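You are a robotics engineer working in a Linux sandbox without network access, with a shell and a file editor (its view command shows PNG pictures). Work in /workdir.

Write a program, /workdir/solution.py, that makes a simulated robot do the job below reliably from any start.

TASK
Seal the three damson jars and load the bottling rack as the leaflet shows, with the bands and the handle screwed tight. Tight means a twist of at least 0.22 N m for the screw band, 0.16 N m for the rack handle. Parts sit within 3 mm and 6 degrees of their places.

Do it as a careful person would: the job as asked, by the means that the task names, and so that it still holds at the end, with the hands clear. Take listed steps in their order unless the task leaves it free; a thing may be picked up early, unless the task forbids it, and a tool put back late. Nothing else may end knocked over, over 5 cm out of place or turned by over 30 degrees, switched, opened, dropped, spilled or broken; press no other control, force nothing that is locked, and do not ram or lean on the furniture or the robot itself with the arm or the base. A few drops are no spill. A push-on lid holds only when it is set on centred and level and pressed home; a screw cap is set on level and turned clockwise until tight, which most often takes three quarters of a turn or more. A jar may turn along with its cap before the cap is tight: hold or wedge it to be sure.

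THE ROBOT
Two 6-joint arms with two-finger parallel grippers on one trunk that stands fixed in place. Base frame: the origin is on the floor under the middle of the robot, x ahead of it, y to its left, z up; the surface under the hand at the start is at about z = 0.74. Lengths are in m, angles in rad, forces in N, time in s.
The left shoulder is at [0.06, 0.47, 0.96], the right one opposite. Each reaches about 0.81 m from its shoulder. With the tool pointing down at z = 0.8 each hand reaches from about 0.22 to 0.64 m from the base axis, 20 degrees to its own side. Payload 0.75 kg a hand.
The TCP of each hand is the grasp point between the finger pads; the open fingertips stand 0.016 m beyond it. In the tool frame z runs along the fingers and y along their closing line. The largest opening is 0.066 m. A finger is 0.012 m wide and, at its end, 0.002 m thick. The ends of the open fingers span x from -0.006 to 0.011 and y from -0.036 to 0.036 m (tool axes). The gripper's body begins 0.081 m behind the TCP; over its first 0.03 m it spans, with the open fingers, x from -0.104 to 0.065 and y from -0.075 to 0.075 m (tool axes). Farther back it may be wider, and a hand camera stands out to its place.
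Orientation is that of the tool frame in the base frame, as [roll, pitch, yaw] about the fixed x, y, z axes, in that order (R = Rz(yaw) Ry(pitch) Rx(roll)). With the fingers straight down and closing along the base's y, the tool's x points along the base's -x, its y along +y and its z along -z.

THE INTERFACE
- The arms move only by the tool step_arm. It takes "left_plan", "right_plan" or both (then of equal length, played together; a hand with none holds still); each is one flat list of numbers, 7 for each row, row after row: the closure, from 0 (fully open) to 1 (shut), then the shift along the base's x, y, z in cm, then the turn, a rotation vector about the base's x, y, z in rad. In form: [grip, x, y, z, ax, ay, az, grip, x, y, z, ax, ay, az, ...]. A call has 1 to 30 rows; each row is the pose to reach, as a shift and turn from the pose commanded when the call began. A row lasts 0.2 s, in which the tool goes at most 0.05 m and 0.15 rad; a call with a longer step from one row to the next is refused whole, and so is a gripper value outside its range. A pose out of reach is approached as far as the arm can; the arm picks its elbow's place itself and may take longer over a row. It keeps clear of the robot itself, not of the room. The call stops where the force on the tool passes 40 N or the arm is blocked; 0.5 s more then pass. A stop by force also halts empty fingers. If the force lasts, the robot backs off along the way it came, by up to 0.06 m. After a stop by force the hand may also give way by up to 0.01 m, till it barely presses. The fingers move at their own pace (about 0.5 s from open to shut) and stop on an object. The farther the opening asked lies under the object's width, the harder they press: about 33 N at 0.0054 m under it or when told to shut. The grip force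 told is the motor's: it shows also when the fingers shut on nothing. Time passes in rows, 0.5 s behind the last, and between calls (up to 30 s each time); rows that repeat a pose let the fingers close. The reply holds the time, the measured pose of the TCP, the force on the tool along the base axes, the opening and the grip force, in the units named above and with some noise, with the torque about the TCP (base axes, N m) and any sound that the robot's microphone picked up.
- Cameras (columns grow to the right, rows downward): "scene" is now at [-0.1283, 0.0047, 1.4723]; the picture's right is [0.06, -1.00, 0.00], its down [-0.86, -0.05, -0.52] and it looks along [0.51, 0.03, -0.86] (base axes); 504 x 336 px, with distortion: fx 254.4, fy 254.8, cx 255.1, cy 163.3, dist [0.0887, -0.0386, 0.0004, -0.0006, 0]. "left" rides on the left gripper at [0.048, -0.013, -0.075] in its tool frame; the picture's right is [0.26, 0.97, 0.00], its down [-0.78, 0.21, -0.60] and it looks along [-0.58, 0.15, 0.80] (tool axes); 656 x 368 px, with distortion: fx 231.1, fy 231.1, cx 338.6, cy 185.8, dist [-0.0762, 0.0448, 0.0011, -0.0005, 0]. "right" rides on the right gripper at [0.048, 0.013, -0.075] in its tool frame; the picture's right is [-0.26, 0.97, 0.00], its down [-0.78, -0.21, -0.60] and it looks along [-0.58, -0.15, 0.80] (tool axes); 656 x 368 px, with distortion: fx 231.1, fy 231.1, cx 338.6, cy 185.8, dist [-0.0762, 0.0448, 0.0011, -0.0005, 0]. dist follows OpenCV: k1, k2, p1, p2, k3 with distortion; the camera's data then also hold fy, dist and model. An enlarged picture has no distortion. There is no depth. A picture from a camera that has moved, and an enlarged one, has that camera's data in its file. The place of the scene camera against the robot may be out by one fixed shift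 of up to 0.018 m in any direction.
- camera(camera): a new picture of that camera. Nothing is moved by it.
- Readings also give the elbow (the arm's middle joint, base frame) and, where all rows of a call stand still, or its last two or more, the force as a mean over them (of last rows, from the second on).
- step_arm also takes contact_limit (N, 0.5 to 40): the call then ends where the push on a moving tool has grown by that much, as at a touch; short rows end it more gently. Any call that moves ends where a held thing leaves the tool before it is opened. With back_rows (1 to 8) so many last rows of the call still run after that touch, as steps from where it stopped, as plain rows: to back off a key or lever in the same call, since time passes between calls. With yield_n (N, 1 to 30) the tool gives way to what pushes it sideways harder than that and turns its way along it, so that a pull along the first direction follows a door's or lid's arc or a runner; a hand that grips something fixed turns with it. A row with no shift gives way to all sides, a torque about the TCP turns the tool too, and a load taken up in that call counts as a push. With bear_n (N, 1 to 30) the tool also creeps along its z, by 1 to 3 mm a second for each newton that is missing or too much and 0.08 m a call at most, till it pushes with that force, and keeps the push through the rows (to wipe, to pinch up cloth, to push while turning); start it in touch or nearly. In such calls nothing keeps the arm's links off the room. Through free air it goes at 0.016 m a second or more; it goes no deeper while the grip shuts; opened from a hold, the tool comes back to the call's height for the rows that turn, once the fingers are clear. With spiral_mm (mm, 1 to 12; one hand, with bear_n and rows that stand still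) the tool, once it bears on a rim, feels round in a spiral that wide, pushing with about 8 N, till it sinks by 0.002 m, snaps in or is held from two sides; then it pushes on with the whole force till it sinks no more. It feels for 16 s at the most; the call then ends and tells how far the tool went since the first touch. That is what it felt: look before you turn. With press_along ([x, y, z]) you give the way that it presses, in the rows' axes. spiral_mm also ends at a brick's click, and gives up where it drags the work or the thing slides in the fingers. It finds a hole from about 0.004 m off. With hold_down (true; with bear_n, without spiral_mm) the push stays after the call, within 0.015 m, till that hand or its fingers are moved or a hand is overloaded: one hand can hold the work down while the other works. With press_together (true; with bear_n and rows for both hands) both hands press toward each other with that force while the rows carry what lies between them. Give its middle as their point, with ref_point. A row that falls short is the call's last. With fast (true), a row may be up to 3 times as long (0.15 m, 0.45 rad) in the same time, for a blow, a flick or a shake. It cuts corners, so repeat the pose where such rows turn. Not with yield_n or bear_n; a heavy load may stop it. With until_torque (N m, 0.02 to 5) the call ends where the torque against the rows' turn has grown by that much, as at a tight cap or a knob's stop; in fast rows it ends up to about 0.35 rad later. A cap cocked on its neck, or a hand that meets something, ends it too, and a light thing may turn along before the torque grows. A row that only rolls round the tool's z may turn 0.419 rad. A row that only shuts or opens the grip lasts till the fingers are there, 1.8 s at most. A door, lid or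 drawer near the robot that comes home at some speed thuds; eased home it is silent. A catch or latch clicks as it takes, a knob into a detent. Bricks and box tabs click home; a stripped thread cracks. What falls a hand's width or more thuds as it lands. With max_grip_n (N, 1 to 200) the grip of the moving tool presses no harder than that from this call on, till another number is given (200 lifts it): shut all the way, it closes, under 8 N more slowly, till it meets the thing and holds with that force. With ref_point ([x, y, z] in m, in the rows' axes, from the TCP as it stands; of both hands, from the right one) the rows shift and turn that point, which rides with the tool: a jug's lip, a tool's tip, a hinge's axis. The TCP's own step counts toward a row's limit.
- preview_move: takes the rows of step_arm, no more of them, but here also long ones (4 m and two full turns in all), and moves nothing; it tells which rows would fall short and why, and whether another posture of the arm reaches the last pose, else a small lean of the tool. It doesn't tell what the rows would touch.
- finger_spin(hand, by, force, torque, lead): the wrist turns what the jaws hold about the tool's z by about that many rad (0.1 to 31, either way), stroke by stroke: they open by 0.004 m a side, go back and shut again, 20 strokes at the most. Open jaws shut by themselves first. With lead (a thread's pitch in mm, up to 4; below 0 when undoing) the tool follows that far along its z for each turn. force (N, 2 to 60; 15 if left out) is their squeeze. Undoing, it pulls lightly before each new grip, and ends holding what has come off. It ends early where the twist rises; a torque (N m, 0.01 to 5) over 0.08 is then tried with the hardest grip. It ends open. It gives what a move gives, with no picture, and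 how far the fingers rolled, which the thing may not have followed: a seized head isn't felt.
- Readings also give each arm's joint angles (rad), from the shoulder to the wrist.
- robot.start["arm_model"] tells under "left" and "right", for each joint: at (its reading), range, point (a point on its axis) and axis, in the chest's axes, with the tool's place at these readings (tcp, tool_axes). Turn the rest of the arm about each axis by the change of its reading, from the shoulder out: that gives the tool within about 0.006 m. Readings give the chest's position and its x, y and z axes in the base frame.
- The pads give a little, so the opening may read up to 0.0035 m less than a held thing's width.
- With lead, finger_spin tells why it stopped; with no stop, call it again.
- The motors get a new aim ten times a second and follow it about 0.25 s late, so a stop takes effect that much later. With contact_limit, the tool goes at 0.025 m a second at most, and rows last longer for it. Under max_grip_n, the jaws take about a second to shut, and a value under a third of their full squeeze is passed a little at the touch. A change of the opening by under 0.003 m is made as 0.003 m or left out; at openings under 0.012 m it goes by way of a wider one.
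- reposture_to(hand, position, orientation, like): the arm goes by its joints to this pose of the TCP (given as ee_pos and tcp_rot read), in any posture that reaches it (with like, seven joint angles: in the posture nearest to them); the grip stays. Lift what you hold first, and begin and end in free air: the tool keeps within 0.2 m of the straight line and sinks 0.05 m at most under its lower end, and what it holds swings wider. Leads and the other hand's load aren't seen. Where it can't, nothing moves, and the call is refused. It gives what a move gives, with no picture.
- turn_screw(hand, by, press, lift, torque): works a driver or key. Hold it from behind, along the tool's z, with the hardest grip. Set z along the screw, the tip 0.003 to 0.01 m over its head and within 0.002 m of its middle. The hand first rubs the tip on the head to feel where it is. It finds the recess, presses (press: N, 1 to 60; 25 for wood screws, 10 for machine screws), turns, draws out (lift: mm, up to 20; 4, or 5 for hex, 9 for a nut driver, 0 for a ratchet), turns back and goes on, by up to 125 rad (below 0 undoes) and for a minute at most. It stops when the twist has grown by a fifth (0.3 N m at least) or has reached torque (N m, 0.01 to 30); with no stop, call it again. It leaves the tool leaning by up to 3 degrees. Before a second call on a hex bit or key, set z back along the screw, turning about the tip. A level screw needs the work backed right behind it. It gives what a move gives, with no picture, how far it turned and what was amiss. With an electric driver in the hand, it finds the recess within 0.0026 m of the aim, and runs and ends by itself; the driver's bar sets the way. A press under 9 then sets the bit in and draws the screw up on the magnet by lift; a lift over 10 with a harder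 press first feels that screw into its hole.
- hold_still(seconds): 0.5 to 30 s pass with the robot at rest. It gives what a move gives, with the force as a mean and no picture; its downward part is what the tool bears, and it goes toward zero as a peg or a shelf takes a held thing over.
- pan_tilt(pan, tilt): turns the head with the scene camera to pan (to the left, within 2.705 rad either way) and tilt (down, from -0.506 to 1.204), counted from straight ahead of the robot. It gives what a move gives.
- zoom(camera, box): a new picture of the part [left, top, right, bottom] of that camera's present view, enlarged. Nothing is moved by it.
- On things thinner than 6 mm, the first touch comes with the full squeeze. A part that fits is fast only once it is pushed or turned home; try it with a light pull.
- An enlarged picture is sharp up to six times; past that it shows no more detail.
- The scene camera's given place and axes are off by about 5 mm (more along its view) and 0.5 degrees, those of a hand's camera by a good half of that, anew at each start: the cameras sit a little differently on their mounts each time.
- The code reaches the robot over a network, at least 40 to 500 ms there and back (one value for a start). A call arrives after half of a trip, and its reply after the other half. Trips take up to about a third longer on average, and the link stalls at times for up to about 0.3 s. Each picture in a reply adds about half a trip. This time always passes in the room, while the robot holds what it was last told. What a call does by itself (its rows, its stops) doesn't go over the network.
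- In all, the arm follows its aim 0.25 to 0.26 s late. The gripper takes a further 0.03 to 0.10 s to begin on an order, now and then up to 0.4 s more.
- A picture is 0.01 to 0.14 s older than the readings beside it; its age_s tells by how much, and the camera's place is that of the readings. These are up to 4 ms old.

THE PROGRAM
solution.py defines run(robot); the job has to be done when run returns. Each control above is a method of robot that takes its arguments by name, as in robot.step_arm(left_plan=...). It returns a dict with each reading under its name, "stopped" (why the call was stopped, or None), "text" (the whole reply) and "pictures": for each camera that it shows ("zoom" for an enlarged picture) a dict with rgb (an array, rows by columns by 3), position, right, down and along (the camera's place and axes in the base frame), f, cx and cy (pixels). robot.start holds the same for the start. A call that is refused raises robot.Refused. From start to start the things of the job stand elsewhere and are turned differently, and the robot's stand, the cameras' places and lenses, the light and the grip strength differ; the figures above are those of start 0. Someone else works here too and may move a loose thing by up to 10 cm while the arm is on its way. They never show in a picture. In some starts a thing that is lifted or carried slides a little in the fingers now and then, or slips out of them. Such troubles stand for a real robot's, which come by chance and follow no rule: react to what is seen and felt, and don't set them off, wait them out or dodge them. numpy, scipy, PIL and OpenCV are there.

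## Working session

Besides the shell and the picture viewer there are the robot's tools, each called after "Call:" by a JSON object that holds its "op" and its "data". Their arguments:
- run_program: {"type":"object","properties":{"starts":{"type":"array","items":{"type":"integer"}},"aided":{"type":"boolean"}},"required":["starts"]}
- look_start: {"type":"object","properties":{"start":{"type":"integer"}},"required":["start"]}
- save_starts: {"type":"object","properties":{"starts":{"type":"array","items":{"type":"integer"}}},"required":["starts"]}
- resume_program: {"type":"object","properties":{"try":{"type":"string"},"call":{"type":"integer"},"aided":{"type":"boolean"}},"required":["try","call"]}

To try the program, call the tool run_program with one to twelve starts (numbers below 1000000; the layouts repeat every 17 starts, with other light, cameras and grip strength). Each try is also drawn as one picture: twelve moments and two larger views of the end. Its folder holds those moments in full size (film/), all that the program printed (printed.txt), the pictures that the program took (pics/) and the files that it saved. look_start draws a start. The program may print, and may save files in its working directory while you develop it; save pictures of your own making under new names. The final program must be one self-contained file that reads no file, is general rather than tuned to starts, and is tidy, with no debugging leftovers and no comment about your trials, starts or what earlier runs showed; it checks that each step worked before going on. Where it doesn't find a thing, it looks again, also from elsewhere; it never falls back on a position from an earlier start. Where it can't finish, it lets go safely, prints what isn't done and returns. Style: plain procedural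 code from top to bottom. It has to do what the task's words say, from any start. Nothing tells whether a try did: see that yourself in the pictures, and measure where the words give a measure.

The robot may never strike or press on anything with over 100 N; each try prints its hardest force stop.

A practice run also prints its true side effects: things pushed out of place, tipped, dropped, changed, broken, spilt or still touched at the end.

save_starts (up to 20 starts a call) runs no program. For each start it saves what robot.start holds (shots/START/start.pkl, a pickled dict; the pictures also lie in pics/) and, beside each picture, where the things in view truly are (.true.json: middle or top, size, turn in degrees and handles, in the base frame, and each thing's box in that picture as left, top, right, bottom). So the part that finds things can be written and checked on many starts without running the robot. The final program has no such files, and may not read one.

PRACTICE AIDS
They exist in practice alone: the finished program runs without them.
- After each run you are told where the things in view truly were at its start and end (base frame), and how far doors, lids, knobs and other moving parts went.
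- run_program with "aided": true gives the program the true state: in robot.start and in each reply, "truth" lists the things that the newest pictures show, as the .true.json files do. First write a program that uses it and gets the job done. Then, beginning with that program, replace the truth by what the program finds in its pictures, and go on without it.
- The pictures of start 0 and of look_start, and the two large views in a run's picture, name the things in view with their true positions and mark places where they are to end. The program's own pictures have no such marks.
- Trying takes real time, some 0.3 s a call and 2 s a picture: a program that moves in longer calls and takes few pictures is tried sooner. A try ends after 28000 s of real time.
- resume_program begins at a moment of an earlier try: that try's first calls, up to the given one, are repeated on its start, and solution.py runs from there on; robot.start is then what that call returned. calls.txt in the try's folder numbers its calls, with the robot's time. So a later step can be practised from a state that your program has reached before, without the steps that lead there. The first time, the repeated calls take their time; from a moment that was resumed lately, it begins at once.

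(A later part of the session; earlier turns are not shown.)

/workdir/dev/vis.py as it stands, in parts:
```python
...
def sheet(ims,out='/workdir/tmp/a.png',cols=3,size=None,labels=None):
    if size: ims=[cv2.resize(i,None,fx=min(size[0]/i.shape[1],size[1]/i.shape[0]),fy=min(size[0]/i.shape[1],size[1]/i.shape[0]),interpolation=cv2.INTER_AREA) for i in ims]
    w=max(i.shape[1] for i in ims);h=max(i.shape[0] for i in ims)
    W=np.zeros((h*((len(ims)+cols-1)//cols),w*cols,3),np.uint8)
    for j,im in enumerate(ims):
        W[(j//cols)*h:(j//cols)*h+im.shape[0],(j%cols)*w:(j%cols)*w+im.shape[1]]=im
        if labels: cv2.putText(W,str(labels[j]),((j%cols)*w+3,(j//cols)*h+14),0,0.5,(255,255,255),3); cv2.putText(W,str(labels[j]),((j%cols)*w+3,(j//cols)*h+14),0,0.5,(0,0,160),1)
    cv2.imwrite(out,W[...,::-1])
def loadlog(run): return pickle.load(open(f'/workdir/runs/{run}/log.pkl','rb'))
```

View /workdir/start0/pics/000_scene.png

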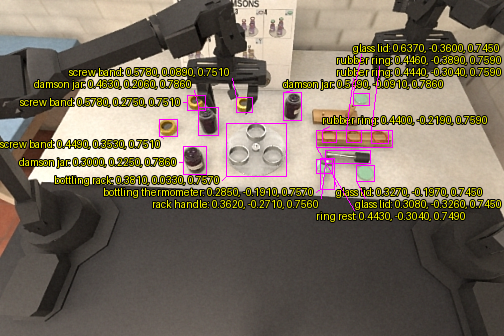

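View /workdir/tmp/a.png

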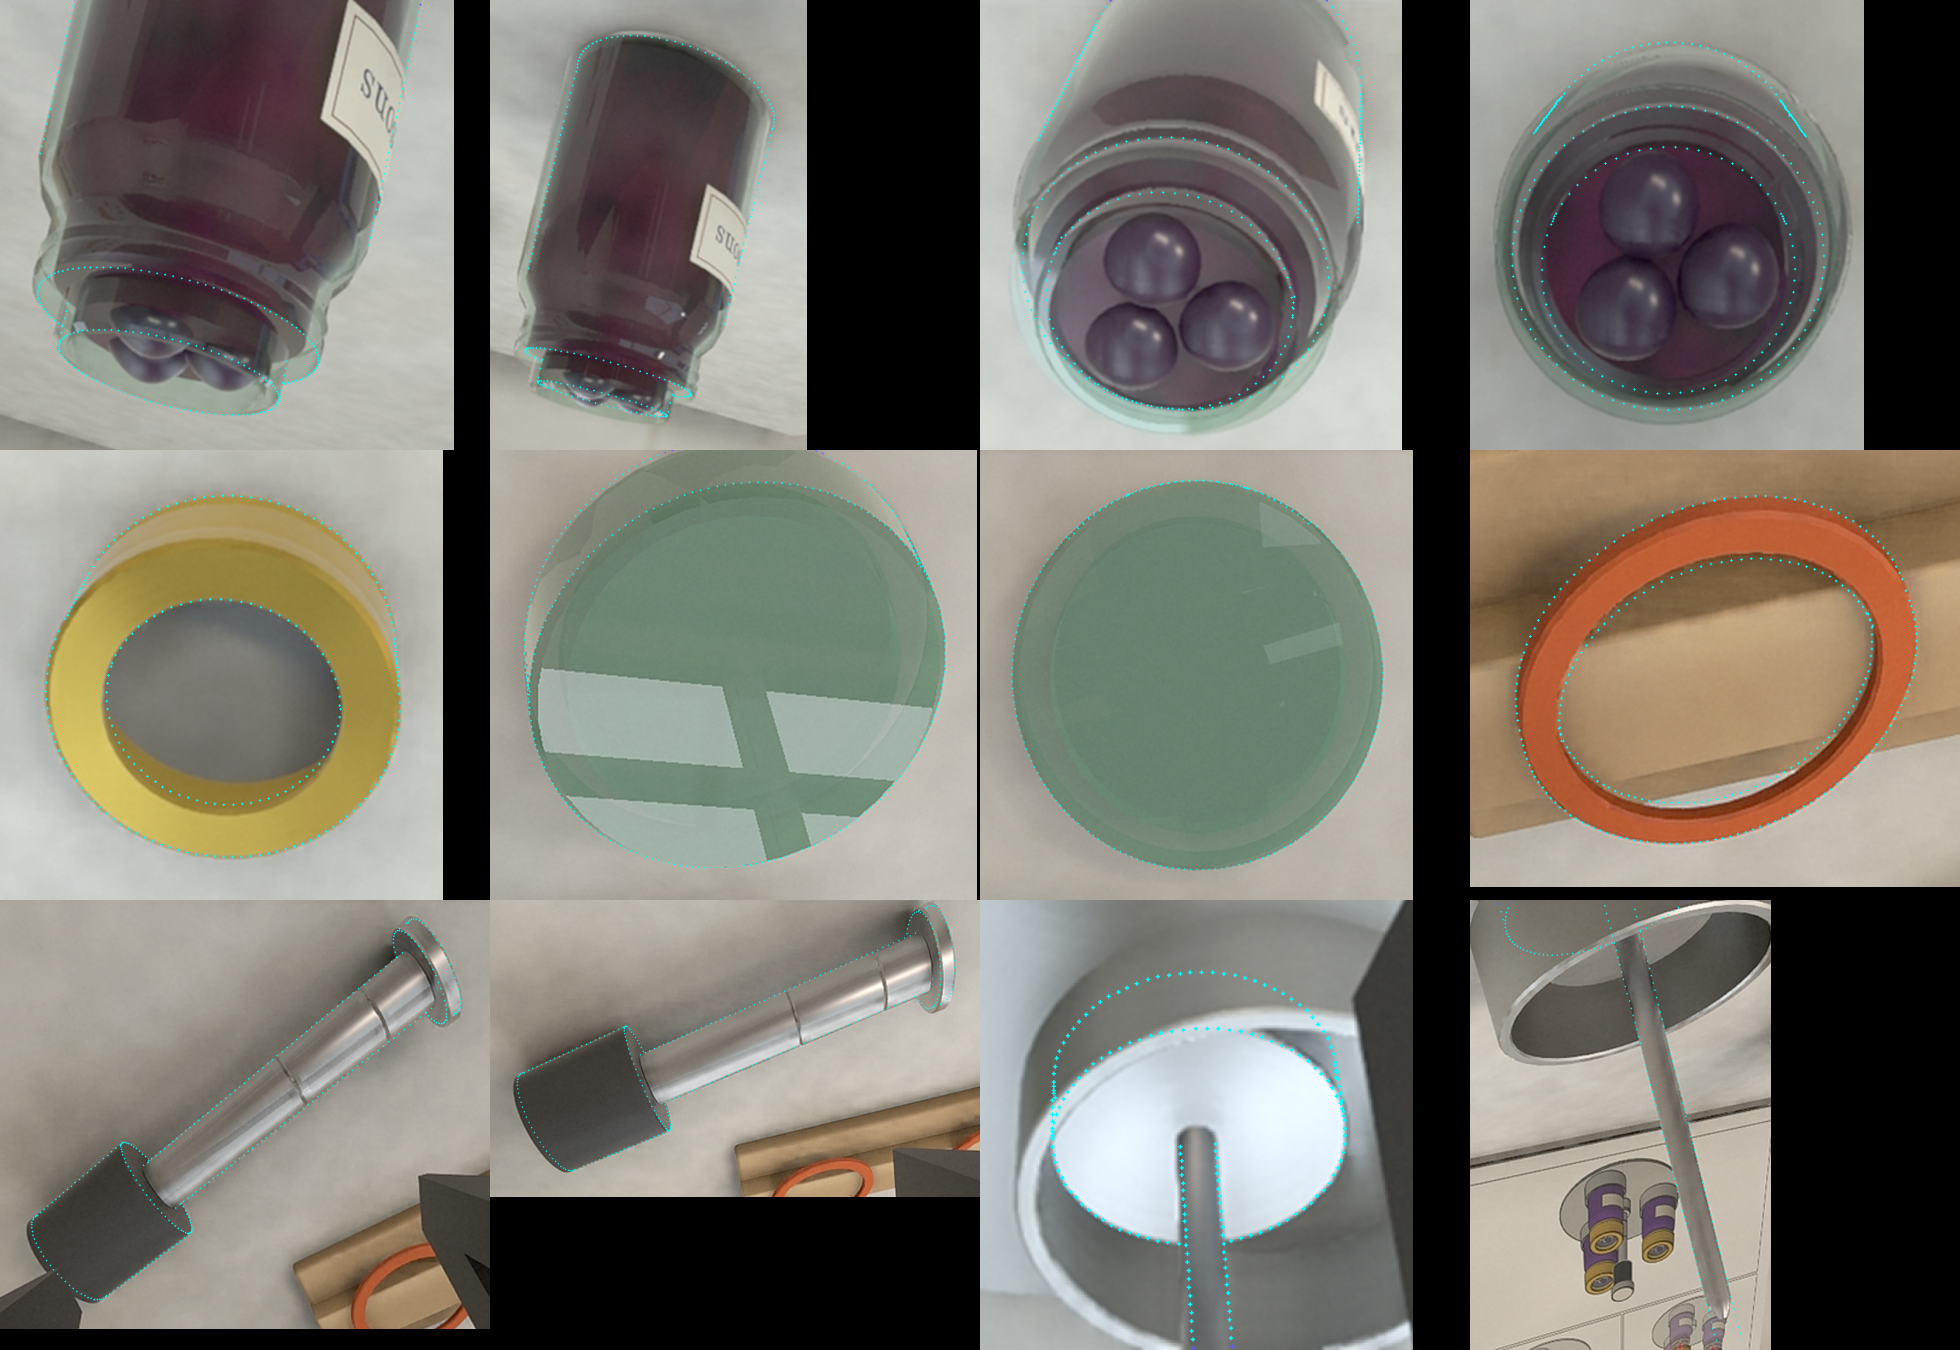

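```bash
cd /workdir; python3 tmp/tr.py 0 1 2 3 4 5 6 7 8 9 10 11 12 13 14 15 16; cat tmp/tr.py; cat dev/t1.py
```

```text
start 0
    bottling rack 0.381,0.033,0.757 y-87
    bottling thermometer 0.285,-0.191,0.757 y74 T71
    damson jar 0.300,0.225,0.786 | 0.463,0.206,0.786 | 0.549,-0.091,0.786
    glass lid 0.308,-0.326,0.745 | 0.327,-0.197,0.745 | 0.637,-0.360,0.745
    rack handle 0.362,-0.271,0.756 y177 T88
    ring rest 0.443,-0.304,0.749 y-88
    rubber ring 0.440,-0.219,0.759 | 0.444,-0.304,0.759 | 0.446,-0.389,0.759
    screw band 0.449,0.353,0.751 | 0.578,0.089,0.751 | 0.578,0.275,0.751
start 1
    bottling rack 0.444,-0.022,0.757 y-94
    bottling thermometer 0.374,-0.378,0.752 y-57 T78
    damson jar 0.405,0.176,0.786 | 0.504,0.227,0.786 | 0.618,-0.049,0.786
    glass lid 0.320,-0.217,0.745 | 0.326,-0.366,0.745 | 0.365,-0.521,0.745
    rack handle 0.570,-0.430,0.756 y35 T88
    ring rest 0.475,-0.355,0.749 y-80
    rubber ring 0.461,-0.271,0.759 | 0.475,-0.355,0.759 | 0.491,-0.437,0.759
    screw band 0.301,0.446,0.751 | 0.374,0.282,0.751 | 0.606,0.241,0.751
start 2
    bottling rack 0.420,0.093,0.757 y69
    bottling thermometer 0.403,-0.117,0.789 y177 T180
    damson jar 0.402,0.323,0.786 | 0.420,0.501,0.786 | 0.613,0.006,0.786
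    glass lid 0.356,-0.185,0.745 | 0.403,-0.407,0.745 | 0.690,-0.333,0.745
    rack handle 0.431,-0.152,0.756 y-28 T88
    ring rest 0.498,-0.226,0.749 y-90
    rubber ring 0.498,-0.311,0.759 | 0.498,-0.226,0.759 | 0.498,-0.141,0.759
    screw band 0.326,0.439,0.751 | 0.542,0.313,0.751 | 0.669,0.386,0.751
start 3
    bottling rack 0.497,0.093,0.757 y-91
    bottling thermometer 0.556,0.085,0.793 y-138 T180
    damson jar 0.426,0.261,0.786 | 0.541,0.559,0.786 | 0.616,0.269,0.786
    glass lid 0.359,-0.293,0.745 | 0.371,-0.207,0.745 | 0.414,-0.112,0.745
    rack handle 0.438,-0.334,0.756 y19 T88
    ring rest 0.513,-0.197,0.749 y-81
    rubber ring 0.499,-0.113,0.759 | 0.513,-0.197,0.759 | 0.525,-0.283,0.759
    screw band 0.373,0.393,0.751 | 0.394,0.515,0.751 | 0.696,0.484,0.751
start 4
    bottling rack 0.309,0.125,0.757 y-89
    bottling thermometer 0.513,0.081,0.753 y36 T78
    damson jar 0.234,0.395,0.786 | 0.502,0.438,0.786 | 0.535,0.279,0.786
    glass lid 0.260,-0.182,0.745 | 0.342,-0.349,0.745 | 0.467,0.032,0.745
    rack handle 0.325,-0.165,0.764 y34 T97
    ring rest 0.354,-0.136,0.749 y-92
    rubber ring 0.351,-0.221,0.759 | 0.354,-0.136,0.759 | 0.357,-0.051,0.759
    screw band 0.315,0.623,0.751 | 0.357,0.501,0.751 | 0.423,0.336,0.751
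start 5
    bottling rack 0.380,0.111,0.757 y3
    bottling thermometer 0.537,-0.176,0.752 y-16 T78
    damson jar 0.324,0.297,0.786 | 0.450,0.516,0.786 | 0.548,0.062,0.786
    glass lid 0.306,-0.091,0.745 | 0.338,-0.340,0.745 | 0.581,0.180,0.745
    rack handle 0.542,-0.060,0.756 y-85 T88
    ring rest 0.462,-0.245,0.749 y-82
    rubber ring 0.451,-0.161,0.759 | 0.474,-0.329,0.759 | 0.526,-0.231,0.763 T120
    screw band 0.355,0.417,0.751 | 0.464,0.374,0.751 | 0.543,0.270,0.751
start 6
    bottling rack 0.400,0.040,0.757 y-90
    bottling thermometer 0.429,-0.250,0.765 y104 T95
    damson jar 0.383,0.217,0.786 | 0.463,0.194,0.786 | 0.563,0.087,0.786
    glass lid 0.317,-0.191,0.745 | 0.336,-0.108,0.745 | 0.547,-0.373,0.745
    rack handle 0.561,-0.219,0.768 y-100 T78
    ring rest 0.425,-0.250,0.749 y-90
    rubber ring 0.425,-0.335,0.759 | 0.425,-0.250,0.761 T5 | 0.425,-0.165,0.759
    screw band 0.248,0.245,0.751 | 0.414,0.381,0.751 | 0.533,0.383,0.751
start 7
    bottling rack 0.444,0.119,0.757 y91
    bottling thermometer 0.558,-0.072,0.762 y142 T92
    damson jar 0.453,0.567,0.786 | 0.482,0.440,0.786 | 0.615,0.222,0.786
    glass lid 0.292,-0.106,0.745 | 0.434,-0.368,0.745 | 0.650,-0.284,0.745
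    rack handle 0.653,-0.113,0.756 y25 T88
    ring rest 0.435,-0.134,0.749 y-87
    rubber ring 0.430,-0.049,0.759 | 0.435,-0.134,0.759 | 0.440,-0.219,0.759
    screw band 0.312,0.296,0.751 | 0.397,0.482,0.751 | 0.595,0.478,0.751
start 8
    bottling rack 0.373,-0.029,0.757 y-96
    bottling thermometer 0.382,-0.315,0.758 y20 T71
    damson jar 0.371,0.208,0.786 | 0.578,0.202,0.786 | 0.644,0.058,0.786
    glass lid 0.284,-0.206,0.745 | 0.386,-0.336,0.745 | 0.704,-0.369,0.745
    rack handle 0.536,0.087,0.756 y-109 T88
    ring rest 0.509,-0.305,0.749 y-90
    rubber ring 0.509,-0.305,0.759 | 0.509,-0.220,0.759 | 0.510,-0.390,0.759
    screw band 0.337,0.332,0.751 | 0.480,0.230,0.751 | 0.516,0.328,0.751
start 9
    bottling rack 0.449,0.020,0.757 y-91
    bottling thermometer 0.436,-0.407,0.793 y43 T163
    damson jar 0.351,0.179,0.786 | 0.438,0.334,0.786 | 0.553,0.204,0.786
    glass lid 0.302,-0.362,0.745 | 0.328,-0.246,0.745 | 0.724,-0.266,0.745
    rack handle 0.559,-0.397,0.756 y-155 T88
    ring rest 0.484,-0.314,0.749 y-88
    rubber ring 0.482,-0.229,0.759 | 0.484,-0.314,0.759 | 0.513,-0.385,0.765 T12
    screw band 0.440,0.187,0.751 | 0.491,0.477,0.751 | 0.560,0.339,0.751
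start 10
    bottling rack 0.351,0.141,0.757 y-91
    bottling thermometer 0.563,0.061,0.762 y-155 T92
    damson jar 0.270,0.305,0.786 | 0.285,0.456,0.786 | 0.538,0.171,0.786
    glass lid 0.261,-0.078,0.745 | 0.312,-0.379,0.745 | 0.650,-0.128,0.745
    rack handle 0.430,-0.265,0.756 y163 T88
    ring rest 0.354,-0.136,0.749 y-90
    rubber ring 0.354,-0.221,0.759 | 0.354,-0.136,0.759 | 0.355,-0.051,0.759
    screw band 0.260,0.585,0.751 | 0.390,0.507,0.751 | 0.400,0.364,0.751
start 11
    bottling rack 0.387,0.113,0.757 y-93
    bottling thermometer 0.534,-0.060,0.755 y-34 T75
    damson jar 0.286,0.551,0.786 | 0.451,0.433,0.786 | 0.601,0.181,0.786
    glass lid 0.290,-0.067,0.745 | 0.335,-0.283,0.745 | 0.349,-0.160,0.745
    rack handle 0.628,0.092,0.756 y152 T88
    ring rest 0.447,-0.173,0.749 y-93
    rubber ring 0.442,-0.258,0.759 | 0.447,-0.173,0.759 | 0.451,-0.088,0.759
    screw band 0.360,0.321,0.751 | 0.480,0.559,0.751 | 0.517,0.322,0.751
start 12
    bottling rack 0.341,-0.078,0.757 y-91
    bottling thermometer 0.444,-0.354,0.762 y-98 T65
    damson jar 0.230,0.104,0.786 | 0.240,0.254,0.786 | 0.425,0.352,0.786
    glass lid 0.233,-0.515,0.745 | 0.284,-0.242,0.745 | 0.286,-0.340,0.745
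    rack handle 0.347,-0.365,0.768 y-108 T91
    ring rest 0.394,-0.352,0.749 y-90
    rubber ring 0.393,-0.352,0.760 | 0.394,-0.437,0.759 | 0.395,-0.267,0.759
    screw band 0.327,0.397,0.751 | 0.514,-0.049,0.751 | 0.527,0.115,0.751
start 13
    bottling rack 0.385,-0.037,0.757 y-109
    bottling thermometer 0.414,-0.284,0.752 y63 T78
    damson jar 0.405,0.289,0.786 | 0.454,0.173,0.786 | 0.493,0.368,0.786
    glass lid 0.305,-0.231,0.745 | 0.691,-0.328,0.745 | 0.730,-0.419,0.745
    rack handle 0.611,-0.113,0.756 y-178 T88
    ring rest 0.467,-0.360,0.749 y-102
    rubber ring 0.419,-0.324,0.765 T151 | 0.449,-0.443,0.759 | 0.484,-0.277,0.759
    screw band 0.353,0.194,0.751 | 0.596,-0.002,0.751 | 0.637,0.089,0.751
start 14
    bottling rack 0.466,0.039,0.757 y-83
    bottling thermometer 0.533,-0.189,0.789 y29 T180
    damson jar 0.312,0.310,0.786 | 0.462,0.231,0.786 | 0.632,0.320,0.786
    glass lid 0.322,-0.190,0.745 | 0.337,-0.322,0.745 | 0.575,-0.370,0.745
    rack handle 0.316,-0.296,0.756 y-69 T89
    ring rest 0.462,-0.274,0.749 y-93
    rubber ring 0.458,-0.359,0.759 | 0.462,-0.274,0.759 | 0.511,-0.185,0.767 T135
    screw band 0.398,0.427,0.751 | 0.504,0.530,0.751 | 0.648,0.063,0.751
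start 15
    bottling rack 0.331,0.103,0.757 y0
    bottling thermometer 0.256,-0.172,0.789 y82 T180
    damson jar 0.231,0.410,0.786 | 0.364,0.290,0.786 | 0.514,0.400,0.786
    glass lid 0.240,-0.261,0.745 | 0.342,-0.375,0.745 | 0.553,0.073,0.745
    rack handle 0.343,-0.100,0.765 y-106 T97
    ring rest 0.386,-0.160,0.749 y-90
    rubber ring 0.385,-0.245,0.759 | 0.386,-0.160,0.759 | 0.393,-0.074,0.760 T4
    screw band 0.276,0.627,0.751 | 0.397,0.385,0.751 | 0.555,0.221,0.751
start 16
    bottling rack 0.350,0.090,0.757 y-90
    bottling thermometer 0.240,-0.112,0.752 y43 T78
    damson jar 0.220,0.385,0.786 | 0.367,0.288,0.786 | 0.525,0.278,0.786
    glass lid 0.280,-0.108,0.745 | 0.299,-0.235,0.745 | 0.606,-0.270,0.745
    rack handle 0.570,0.087,0.764 y2 T97
    ring rest 0.393,-0.209,0.749 y-89
    rubber ring 0.392,-0.124,0.759 | 0.393,-0.209,0.759 | 0.395,-0.294,0.759
    screw band 0.309,0.459,0.751 | 0.510,0.565,0.751 | 0.552,0.396,0.751
import json,sys
for i in map(int,sys.argv[1:]):
    seen={}
    for c in ['scene','left','right']:
        for t in json.load(open(f'shots/{i}/pics/000_{c}.true.json'))['things']:
            seen[(t['name'],tuple(t['centre']))]=t
    print('start',i)
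    by={}
    for (n,c),t in sorted(seen.items()):
        by.setdefault(n,[]).append(f"{c[0]:.3f},{c[1]:.3f},{c[2]:.3f}"+(f" y{t['yaw']:.0f}" if n in('bottling rack','rack handle','bottling thermometer','ring rest') else '')+(f" T{t['tilt']}" if t['tilt'] else ''))
    for n,v in by.items(): print('   ',n,' | '.join(v))
def run(robot):
    begin(robot); rng=np.random.default_rng(1)
    park('left'); park('right')
    call('pan_tilt',pan=0.08,tilt=0.9)
    r=call('camera','scene',camera='scene'); c=r['pictures']['scene']
    T={n:truth(n,r) for n in ['bottling rack','damson jar','screw band','glass lid','rubber ring','rack handle','bottling thermometer']}
    for n in T: zoom_at('scene',c,T[n][0]['centre'],42,n)
    rack=np.array(T['bottling rack'][0]['centre'])
    for h in ['left','right']:
        repost(h,[0.33,-0.52*SIDE[h],1.06],DOWN)
        go(h,rack+[0,0,0.22],aim(h,rack,0.1))
        for i in range(22):
            while True:
                tilt=rng.uniform(-0.15,0.9); spin=rng.uniform(-1.3,1.3); side=rng.uniform(-0.3,0.3)*(i%2)
                R=aim(h,rack,tilt,spin,side); dist=rng.uniform(0.17,0.27)
                view=R@unit([-0.3,0,0.95]); p=rack-dist*view-R@[0.048,0,-0.075]
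                q=ik(h,p,R)
                if q is not None and p[2]>0.87 and q[2]>0.5 and (q>LIM[:,0]+.2).all() and (q<LIM[:,1]-.2).all() and q[4]>0.35: break
            go(h,p,R,tag='big')
            call('camera','cal',camera=h)
            if i%4==0:
                call('hold_still','hold',seconds=1.0)
                for k in range(6):
                    go(h,CMD[h][0]+rng.normal(size=3)*0.004,tag='small')
                call('camera','cal',camera=h)
        go(h,rack+[0,0,0.22],aim(h,rack,0.1))
        for ax in range(3):
            for sgn in (1,-1,1):
                for k in range(8):
                    go(h,CMD[h][0]+np.eye(3)[ax]*sgn*0.002,tag='hyst%d'%ax)
        park(h)
        for g in (0,0.3,0.6,1.0,0):
            go(h,CMD[h][0],g=g,tag='grip'); call('camera','finger',camera=h)
    end()
```

```bash
cd /workdir; cat dev/t3.py; cat tmp/an7.py; python3 tmp/an7.py | head -120
```

```text
QC={}
def jrows(seq,g=0,tag='',**k):
    a={}
    for h,qs in seq.items():
        p0,R0=fk(h,QC[h]); out=[]
        for q in qs:
            p,R=fk(h,q); out+=[g,*(100*(p-p0)),*logr(R@R0.T)]
        a[h+'_plan']=[float(x) for x in out]; QC[h]=qs[-1].copy(); CMD[h]=fk(h,QC[h])
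    r=call('step_arm',tag,**a,**k); LOG[-1]['qc']={h:QC[h].copy() for h in QC}
    return r
def run(robot):
    begin(robot); rng=np.random.default_rng(2)
    park('left'); park('right')
    call('pan_tilt',pan=0.08,tilt=0.9)
    c=call('camera','scene',camera='scene')['pictures']['scene']
    P=np.array([0.3,-0.05,1.0]); d=unit(P-c['position'])
    for k,(z,y) in enumerate([((0,1,0),None),((0,1,0),'r')]):
        z=unit(np.array(z)-d*(d@z)); a=d if y is None else np.cross(z,d)
        R=np.stack([np.cross(a,z),a,z],1)
        q=ik('right',P,R)
        if abs(q[5])>2.5: R=R@rz(np.pi)
        repost('right',P,R); call('hold_still',seconds=1.0)
        zoom_at('scene',c,P-0.09*z,60,'grip'); zoom_at('scene',c,P-0.02*z,42,'grip')
    for h in SIDE:
        p=shoulder(h)+[0.42,0.22*SIDE[h],-0.06]; R=aim(h,p); repost(h,p,R); QC[h]=ik(h,p,R)
    for h in SIDE:
        for g in (0,0.5,1):
            go(h,CMD[h][0],g=g,hold=2); call('zoom','tips',camera=h,box=[228,90,438,208])
        go(h,CMD[h][0],g=0)
    W=np.array([3,20,10,3,6,5])*1e-3; S=np.array([1,1,-1,1,1,1])
    sg=1
    for rep in range(3):
      for size,n in [(0,1),(4,1),(10,1),(20,1),(20,3),(40,1),(40,3),(40,8),(60,2)]:
        for k in range(2):
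            sg=-sg
            for step in range(3):
                seq={}
                for h in SIDE:
                    a=QC[h]+(sg*S*2*W if step==0 else 0); d=sg*S*(size if size else 2)*1e-3*np.array([1,1,1,1,0.3,1])
                    seq[h]=[a+d*(i+1)/n for i in range(n)]+[a+d]*rep
                jrows(seq,tag=f'j {size} {n} {sg} {step} {rep}')
                if rep==0 and step==2: call('hold_still','hold',seconds=1.0)
    end()
import sys; sys.path.insert(0,'/workdir/dev')
from kin import *
np.set_printoptions(precision=1,suppress=True,linewidth=200)
L=pickle.load(open('runs/008_start42/log.pkl','rb'))
S=np.array([1,1,-1,1,1,1]); D={}; cr=[]
for e in L:
    if e['tag'].startswith('j '):
        _,size,n,sg,step,rep=e['tag'].split()
        for h in SIDE:
            q=ik(h,*pose(e['r'],h)); D.setdefault((int(size),int(n),int(rep)),{}).setdefault((h,int(sg)),[]).append((q-e['qc'][h])*1000)
        last=e
    if e['tag']=='hold':
        cr+=[(ik(h,*pose(e['r'],h))-ik(h,*pose(last['r'],h)))*1000 for h in SIDE]
print('creep',np.sqrt(np.mean(np.square(cr),0)))
for k in sorted(D):
    if k[2]==1: continue
    d={a:np.array(b) for a,b in D[k].items()}
    hw=np.mean([(d[h,-1][1:].mean(0)-d[h,1][1:].mean(0))*S/2 for h in SIDE],0); h0=np.mean([(d[h,-1][0]-d[h,1][0])*S/2 for h in SIDE],0)
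    c=np.mean([(d[h,-1].mean(0)+d[h,1].mean(0))/2 for h in SIDE],0)
    print(k,'half',hw,'first',h0,'sd',np.sqrt(np.mean([v[1:].var(0,ddof=1) for v in d.values()],0)),'c',c[1:3])
creep [1.  1.9 3.2 1.6 2.4 1.4]
(0, 1, 0) half [ 2.4 19.4  7.   4.1  3.4  1.7] first [ 2.5 21.   8.9  2.2  5.6  3.6] sd [0.3 0.6 1.1 1.4 1.2 0.3] c [26.1  3.9]
(0, 1, 2) half [ 1.  18.   5.   4.1  2.5  1.6] first [ 1.8 18.6  5.6  2.8  3.2  2.3] sd [1.  1.1 1.3 2.5 0.8 1.3] c [26.4  2.8]
(4, 1, 0) half [ 1.5 21.2 10.3  4.   6.8  1.9] first [ 2.9 23.2 12.3 -0.1  8.   5.5] sd [1.5 0.8 1.3 2.3 1.4 1.7] c [23.5  6. ]
(4, 1, 2) half [ 1.7 20.3  9.2  3.   5.9  1.9] first [ 2.6 18.4  6.6  1.   3.5  2.9] sd [1.5 0.9 1.6 3.5 1.2 1.5] c [27.1  3.1]
(10, 1, 0) half [ 1.3 18.6  6.7  3.8  4.1  2. ] first [ 1.8 20.   8.8  3.3  6.   2. ] sd [2.4 1.8 2.2 5.6 1.3 2.8] c [24.7  4.9]
(10, 1, 2) half [ 0.9 19.3  6.8  1.6  2.2  1.4] first [ 1.7 20.2  8.4  3.   5.5  2. ] sd [1.5 2.7 3.2 2.6 2.8 3.7] c [27.1  2.5]
(20, 1, 0) half [ 2.1 21.2 11.1  4.4  5.8  2.4] first [ 2.1 22.5  9.1  2.5  4.6  4.4] sd [1.4 1.7 4.2 2.9 3.4 2.2] c [23.8  4.4]
(20, 1, 2) half [ 2.1 17.4  4.4  2.5  3.2  3.8] first [ 1.7 21.5 10.9  3.   8.1  4.1] sd [1.4 2.4 3.8 2.9 2.7 2.4] c [26.3  3.9]
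(20, 3, 0) half [ 2.2 20.1  8.9  3.6  4.3  2. ] first [ 2.3 17.9  5.1  5.   2.5  5.5] sd [1.3 0.7 1.3 1.7 1.8 1.7] c [23.5  6.5]
(20, 3, 2) half [ 1.6 18.3  6.   2.4  3.3  3. ] first [ 0.9 19.   8.6  4.5  4.3  2.9] sd [0.8 2.4 3.7 2.7 1.9 1.5] c [25.8  3.5]
(40, 1, 0) half [ 2.  16.8  6.2  6.1  4.1  2.1] first [ 3.3 18.7  6.4  3.   4.6  5.8] sd [1.2 0.9 1.8 1.3 2.9 1.7] c [23.8  4.2]
(40, 1, 2) half [ 0.2 17.5  5.7  3.5  3.9  1.6] first [ 1.5 19.2  7.5  2.   5.8  2.9] sd [1.7 2.1 2.5 3.4 1.6 4. ] c [26.1  1.9]
(40, 3, 0) half [ 2.3 20.2 10.1  2.6  5.9  3. ] first [ 1.7 20.6 11.2  4.8  7.5  2.7] sd [0.9 1.7 4.6 1.4 4.2 1.8] c [23.7  6.5]
(40, 3, 2) half [ 2.3 19.5  9.3  3.3  6.1  2. ] first [ 1.3 20.8 10.1  1.9  5.3  0.5] sd [0.9 1.5 2.7 2.3 2.9 3.3] c [24.7  5. ]
(40, 8, 0) half [ 1.8 20.2  9.9  3.6  5.4  3.1] first [ 1.9 20.   8.2  3.2  3.5  0.9] sd [1.4 2.6 2.8 1.6 2.2 1.3] c [24.3  3.6]
(40, 8, 2) half [ 1.5 18.   5.7  2.5  2.9  0.9] first [ 1.8 19.6  8.6  0.8  4.4  1.9] sd [0.7 1.4 1.2 2.5 1.7 2.9] c [25.   5.1]
(60, 2, 0) half [ 2.5 17.5  8.   3.6  6.1  3. ] first [ 5.5 18.5  5.   1.7  2.8  8.8] sd [1.1 1.7 1.9 2.3 2.8 1.6] c [23.9  5. ]
(60, 2, 2) half [ 1.8 18.4  7.5  2.8  2.8  2.5] first [ 2.4 19.   6.   3.9  4.   3.6] sd [0.9 3.  4.1 1.7 3.4 2. ] c [26.2  2.5]
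```

```bash
cd /workdir; cat dev/kin.py; cat tmp/an4.py; cat tmp/an6.py
```

```text
import numpy as np, json, pickle, time
from scipy.spatial.transform import Rotation as Rot
DOWN=np.array([[-1.,0,0],[0,1,0],[0,0,-1]])
SIDE={'left':-1,'right':1}
TOOL=np.array([[0,0,1.],[0,1,0],[-1,0,0]])
LIM=np.array([[-3.05,3.05],[-1.815,1.221],[0.035,3.106],[-3.05,3.05],[-1.83,2.199],[-3.05,3.05]])
def rx(a): c,s=np.cos(a),np.sin(a); return np.array([[1,0,0],[0,c,-s],[0,s,c]])
def ry(a): c,s=np.cos(a),np.sin(a); return np.array([[c,0,s],[0,1,0],[-s,0,c]])
def rz(a): c,s=np.cos(a),np.sin(a); return np.array([[c,-s,0],[s,c,0],[0,0,1]])
def rotv(v): return Rot.from_rotvec(v).as_matrix()
def logr(R): return Rot.from_matrix(R).as_rotvec()
def unit(v): v=np.asarray(v,float); return v/np.linalg.norm(v)
def shoulder(h): return np.array([0.06,-0.47*SIDE[h],0.96])
def chain(h,q):
    s=SIDE[h]; p0=shoulder(h)
    A=rz(s*q[0]); B=A@ry(q[1]); e=p0+B@[0.05955,0,0.3]
    C=B@ry(q[2]-np.pi/2); w=e+C@[0.3,0,0]
    D=C@rx(s*q[3]); E=D@ry(q[4]); F=E@rx(s*q[5])
    p=w+F@[0.1997,0,0]
    axes=np.array([[0,0,s],A[:,1],A[:,1],s*C[:,0],D[:,1],s*E[:,0]])
    pts=np.array([p0,p0,e,w,w,w])
    return p,F@TOOL,axes,pts
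def fk(h,q): return chain(h,q)[:2]
def jac(h,q):
    p,R,ax,pt=chain(h,q)
    return np.vstack([np.cross(ax,p-pt).T,ax.T])
def ik(h,p,R,near=None):
    s=SIDE[h]; F=R@TOOL.T; w=p-0.1997*F[:,0]-shoulder(h)
    q0=np.arctan2(w[1],w[0]); r=np.hypot(w[0],w[1]); d=np.hypot(r,w[2])
    a=np.hypot(0.3,0.05955); b=0.3; off=np.arctan2(0.05955,0.3)
    if d>a+b-1e-4 or d<0.05: return None
    al=np.arccos(np.clip((a*a+d*d-b*b)/(2*a*d),-1,1)); ga=np.arccos(np.clip((a*a+b*b-d*d)/(2*a*b),-1,1))
    q1=np.arctan2(r,w[2])-al-off; q2=np.pi-ga+off
    M=(rz(q0)@ry(q1+q2-np.pi/2)).T@F
    out=[]
    for sg in (1,-1):
        q4=sg*np.arccos(np.clip(M[0,0],-1,1))
        q3=np.arctan2(sg*M[1,0],-sg*M[2,0]); q5=np.arctan2(sg*M[0,1],sg*M[0,2])
        out.append(np.array([s*q0,q1,q2,s*q3,q4,s*q5]))
    if near is None: return out[0]
    return min(out,key=lambda q:np.abs(q-near)[3:5].sum())
def pose(r,h):
    return np.array(r[h+'_ee_pos']), Rot.from_euler('xyz',r[h+'_tcp_rot']).as_matrix()
def joints(r,h): return np.delete(np.array(r[h+'_joint angles']),2)
def proj(c,P):
    d=np.asarray(P)-c['position']; z=d@c['along']; x=d@c['right']/z; y=d@c['down']/z
    if 'dist' in c:
        k1,k2,p1,p2,k3=c['dist']; r2=x*x+y*y; k=1+k1*r2+k2*r2*r2+k3*r2**3
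        x,y=x*k+2*p1*x*y+p2*(r2+2*x*x), y*k+p1*(r2+2*y*y)+2*p2*x*y
    return np.stack([c['cx']+c['f']*x,c['cy']+c.get('fy',c['f'])*y],-1)
def aim(h,p,tilt=0.0,spin=0.0,side=0.0):
    d=np.asarray(p)-shoulder(h); az=np.arctan2(d[1],d[0])
    return rz(az)@rx(side)@ry(-tilt)@rz(spin)@DOWN
import sys; sys.path.insert(0,'/workdir/dev')
from fit0 import *
from scipy.optimize import least_squares
np.set_printoptions(precision=1,suppress=True,linewidth=200)
out=pickle.load(open('tmp/cal.pkl','rb'))
def grav(h,q):
    p,R,ax,pt=chain(h,q); e=pt[2]; w=pt[3]
    M=[(0.8,(pt[1]+e)/2,2),(0.7,(e+w)/2,4),(0.9,w+0.4*(p-w),6)]
    t=np.zeros(6)
    for m,c,n in M:
        t[:n]+=(np.cross(c-pt[:n],[0,0,-9.81*m])*ax[:n]).sum(1)
    return t
for run,D in out.items():
  for h in SIDE:
    S=[]
    for d in D:
        if d['h']!=h or d['sc']<0.55: continue
        p,R=pose(d['state'],h); q=ik(h,p,R,joints(d['state'],h)); qc=ik(h,*d['cmd'],q)
        S.append((q,R.T@(d['t']-p),R.T@d['R'],d['tt'],d['Rt'],grav(h,q),q-qc))
    print(run,h,len(S),'mount',np.mean([s[1] for s in S],0)*1000,np.std([s[1] for s in S],0)*1000)
    for name,idx in [('tool',range(6)),('tool+off',range(12)),('+grav',range(15)),('+err',range(21)),('+base',list(range(15))+list(range(21,27))),('off+grav',range(6,15))]:
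        idx=list(idx)
        def f(y):
            x=np.zeros(27); x[idx]=y*1e-3; r=[]
            for q,tc,Rc,tt,Rt,g,er in S:
                dq=x[6:12].copy(); dq[[1,2,4]]+=x[12:15]*g[[1,2,4]]; dq+=x[15:21]*np.clip((er-[0,0.023,0.008,0,0,0])/[.003,.02,.01,.003,.006,.005],-1,1)
                p,R=fk(h,q+dq); p=p+R@x[:3]; R=R@rotv(x[3:6])
                B=rotv(x[24:27]); p=B@(p-shoulder(h))+shoulder(h)+x[21:24]; R=B@R
                tm=p+R@tc; Rm=R@Rc; X=np.array([0.38,0,0.76])
                r.append(np.r_[1000*(Rm.T@(X-tm)-Rt.T@(X-tt)),logr(Rt@Rm.T)*200])
            return np.r_[np.ravel(r),y*0.01]
        s=least_squares(f,np.zeros(len(idx))); r=s.fun[:6*len(S)].reshape(-1,6)
        print('  ',name,'mm',np.round(r[:,:3].std(0),2).tolist(),'mrad',r[:,3:].std(0)*5,'x',s.x)
import sys; sys.path.insert(0,'/workdir/dev')
from kin import *
np.set_printoptions(precision=1,suppress=True,linewidth=200)
def grav(h,q):
    p,R,ax,pt=chain(h,q); e=pt[2]; w=pt[3]
    M=[(0.8,(pt[1]+e)/2,2),(0.7,(e+w)/2,4),(0.9,w+0.4*(p-w),6)]
    t=np.zeros(6)
    for m,c,n in M:
        t[:n]+=(np.cross(c-pt[:n],[0,0,-9.81*m])*ax[:n]).sum(1)
    return t
for run in ['runs/006_start0','runs/006_start25']:
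  L=pickle.load(open(run+'/log.pkl','rb'))
  for h in SIDE:
    D=[];pq=None;cr=[]
    for e in L:
        if 'left_ee_pos' not in e['r']: continue
        qc=ik(h,*e['cmd'][h]); q=ik(h,*pose(e['r'],h))
        if pq is not None:
            if h+'_plan' in e['args']: D.append((q-pq,qc-pc,q-qc,grav(h,q),e['tag']))
            if e['name']=='hold_still' and e['state'][h+'_ee_pos'][2]<1.02: cr.append((q-pq)*1000)
        pq,pc=q,qc
    print(run,h,'creep',np.abs(cr).mean(0))
    for j in range(6):
        s=''
        for sg in(1,-1):
            S=[(d[2][j]*1000,d[3][j],d[4]=='big') for d in D if sg*d[0][j]>0.002 and sg*d[1][j]>0 and d[4]!='grip' and (d[4]!='' )]
            S=np.array(S,float); A=np.c_[np.ones(len(S)),S[:,1]] if j in(1,2,3,4) else np.ones((len(S),1))
            x=np.linalg.lstsq(A,S[:,0],rcond=None)[0]; r=S[:,0]-A@x; b=S[:,2]>0
            s+=f" dir{sg} {x} g={S[:,1].mean():.1f} big {r[b].mean():.1f}+-{r[b].std():.1f} small {r[~b].mean():.1f}+-{r[~b].std():.1f} |"
        print('  ',j,s)
```

```bash
cd /workdir; cat > tmp/f1.py <<'E'
exec(open('/workdir/dev/vis.py').read())
L=loadlog('008_start42')
ims=[]
for e in L:
    if e['tag']=='tips': ims.append(e['r']['pictures']['zoom']['rgb'])
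L2=loadlog('006_start0')
F=[e for e in L2 if e['tag']=='finger']
ims=[ims[0],ims[1],ims[2]]+[list(F[i]['r']['pictures'].values())[0]['rgb'] for i in (0,2,3)]
ims=[((i/255.)**0.6*255).astype(np.uint8) for i in ims]
sheet(ims,cols=3)
e=[e for e in L if e['name']=='step_arm'][-1]
print({k:v for k,v in e['r'].items() if k!='truth'})
p=F[0]['r']['pictures']; print({k:{a:b for a,b in v.items() if a!='rgb'} for k,v in p.items()})
E
python3 tmp/f1.py; cat tmp/an8.py
```

```text
{'stopped': None, 'text': "t: 296.3\nleft_ee_pos: [0.4769, 0.2519, 0.8936]\nleft_tcp_rot: [-3.14, -0.018, 2.653]\nleft_wrist_force: [-5.7, 3.0, 0.3]\nleft_mean force: [-5.64, 2.79, -0.57]\nleft_wrist_torque: [-0.05, -0.16, -0.04]\nleft_gripper_width: 0.066\nleft_grasp_force: 0.1\nleft_joint angles: [0.482, 0.485, 0.0, 1.44, 0.002, 1.236, -0.007]\nleft_elbow: [0.2309, 0.381, 1.197]\nright_ee_pos: [0.4778, -0.2533, 0.893]\nright_tcp_rot: [-3.142, -0.021, -2.654]\nright_wrist_force: [-5.1, -3.5, -0.6]\nright_mean force: [-5.96, -3.16, -0.45]\nright_wrist_torque: [0.07, -0.19, 0.06]\nright_gripper_width: 0.066\nright_grasp_force: 0.1\nright_joint angles: [0.478, 0.49, 0.0, 1.436, -0.002, 1.237, -0.009]\nright_elbow: [0.2319, -0.381, 1.1969]\nleft joints allow a turn about the tool's z of: [2.967, -2.967]\nright joints allow a turn about the tool's z of: [2.967, -2.967]\nchest position: [0.0002, 0.0001, 0.9601]\nchest axes: [[1.0, 0.0, 0.0], [0.0, 1.0, 0.0], [0.0, 0.0, 1.0]]\nhead pan, tilt: [0.082, 0.901]", 't': 296.3, 'left_ee_pos': [0.4769, 0.2519, 0.8936], 'left_tcp_rot': [-3.14, -0.018, 2.653], 'left_wrist_force': [-5.7, 3.0, 0.3], 'left_mean force': [-5.64, 2.79, -0.57], 'left_wrist_torque': [-0.05, -0.16, -0.04], 'left_gripper_width': 0.066, 'left_grasp_force': 0.1, 'left_joint angles': [0.482, 0.485,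 0.0, 1.44, 0.002, 1.236, -0.007], 'left_elbow': [0.2309, 0.381, 1.197], 'right_ee_pos': [0.4778, -0.2533, 0.893], 'right_tcp_rot': [-3.142, -0.021, -2.654], 'right_wrist_force': [-5.1, -3.5, -0.6], 'right_mean force': [-5.96, -3.16, -0.45], 'right_wrist_torque': [0.07, -0.19, 0.06], 'right_gripper_width': 0.066, 'right_grasp_force': 0.1, 'right_joint angles': [0.478, 0.49, 0.0, 1.436, -0.002, 1.237, -0.009], 'right_elbow': [0.2319, -0.381, 1.1969], "left joints allow a turn about the tool's z of": [2.967, -2.967], "right joints allow a turn about the tool's z of": [2.967, -2.967], 'chest position': [0.0002, 0.0001, 0.9601], 'chest axes': [[1.0, 0.0, 0.0], [0.0, 1.0, 0.0], [0.0, 0.0, 1.0]], 'head pan, tilt': [0.082, 0.901], 'pictures': {}}
{'left': {'position': array([0.28, 0.51, 1.12]), 'right': array([-0.26,  0.97,  0.  ]), 'down': array([0.8 , 0.21, 0.57]), 'along': array([ 0.55,  0.15, -0.82]), 'f': 231.1, 'cx': 338.6, 'cy': 185.8, 'fy': 231.1, 'dist': array([-0.08,  0.04,  0.  , -0.  ,  0.  ]), 'model': 'radial', 'age_s': 0.045}}
import sys; sys.path.insert(0,'/workdir/dev')
from fit0 import *
np.set_printoptions(precision=1,suppress=True,linewidth=200)
L=pickle.load(open('runs/008_start42/log.pkl','rb'))
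def bp(i,uv,ax,val):
    c=L[i]['r']['pictures']['zoom']; p,R=pose(L[i]['state'],'right'); t,Rc=campose(c)
    u,v=np.array(uv)/1.5; d=R.T@Rc@[(u-c['cx'])/c['f'],(v-c['cy'])/c['f'],1]; o=R.T@(t-p)
    return (o+d*(val-o[ax])/d[ax])*1000, d/np.linalg.norm(d)
print('side'); 
tip=(bp(7,(1058-756,226),1,-0.034)[0]+bp(7,(1058-756,262),1,-0.034)[0])/2; print(tip,bp(7,(300,240),1,0)[1]*100)
for n,uv,y in [('tip1',(1058,226),-.034),('tip2',(1058,262),-.034),('k1',(1265,192),-.05),('b1',(1322,163),-.06),('b2',(1318,375),-.06),('base',(1350,270),-.06),('cam',(1390,66),0),('cam',(1433,47),0),('cam',(1466,65),0),('cam',(1403,105),0)]:
    print(n,bp(7,(uv[0]-756,uv[1]),1,y)[0]-tip*[1,0,1]+[0,0,16])
for n,uv,y in [('body',(400,210),-.07),('body',(472,210),-.07),('body',(472,315),-.07),('motor',(405,355),0),('bump',(450,180),0),('mount',(470,420),0),('mount',(420,497),0),('mount',(543,457),0),('wr',(635,230),-.03),('wr',(635,305),-.03),('wr',(750,198),0),('wr',(750,352),0)]:
    print(n,bp(6,uv,1,y)[0]-tip*[1,0,1]+[0,0,16])
tip=(bp(11,(1068-756,646-498),0,0)[0]+bp(11,(1055-756,884-498),0,0)[0])/2;print('top',tip,bp(11,(300,240),0,0)[1]*100)
for n,uv,x in [('tip',(1068,646),0),('tip',(1055,884),0),('out',(1255,560),.02),('out',(1345,555),.03),('in',(1260,628),.025),('in',(1340,625),.03),('in',(1250,915),.025),('in',(1325,925),.03)]:
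    print(n,bp(11,(uv[0]-756,uv[1]-498),0,x)[0]-tip*[0,1,1]+[0,0,16])
for n,uv,x in [('rail',(390,567),.02),('rail',(458,570),.02),('rail',(367,950),.02),('wr',(635,702),0.02),('wr',(630,845),0.02)]:
    print(n,bp(10,(uv[0],uv[1]-498),0,x)[0]-tip*[0,1,1]+[0,0,16])
for e in L:
    if e['tag']=='tips':
        h=e['args']['camera'];c=e['r']['pictures']['zoom']; print(h,e['state'][h+'_gripper_width'],c['f'],c['cx'],c['cy'])
```

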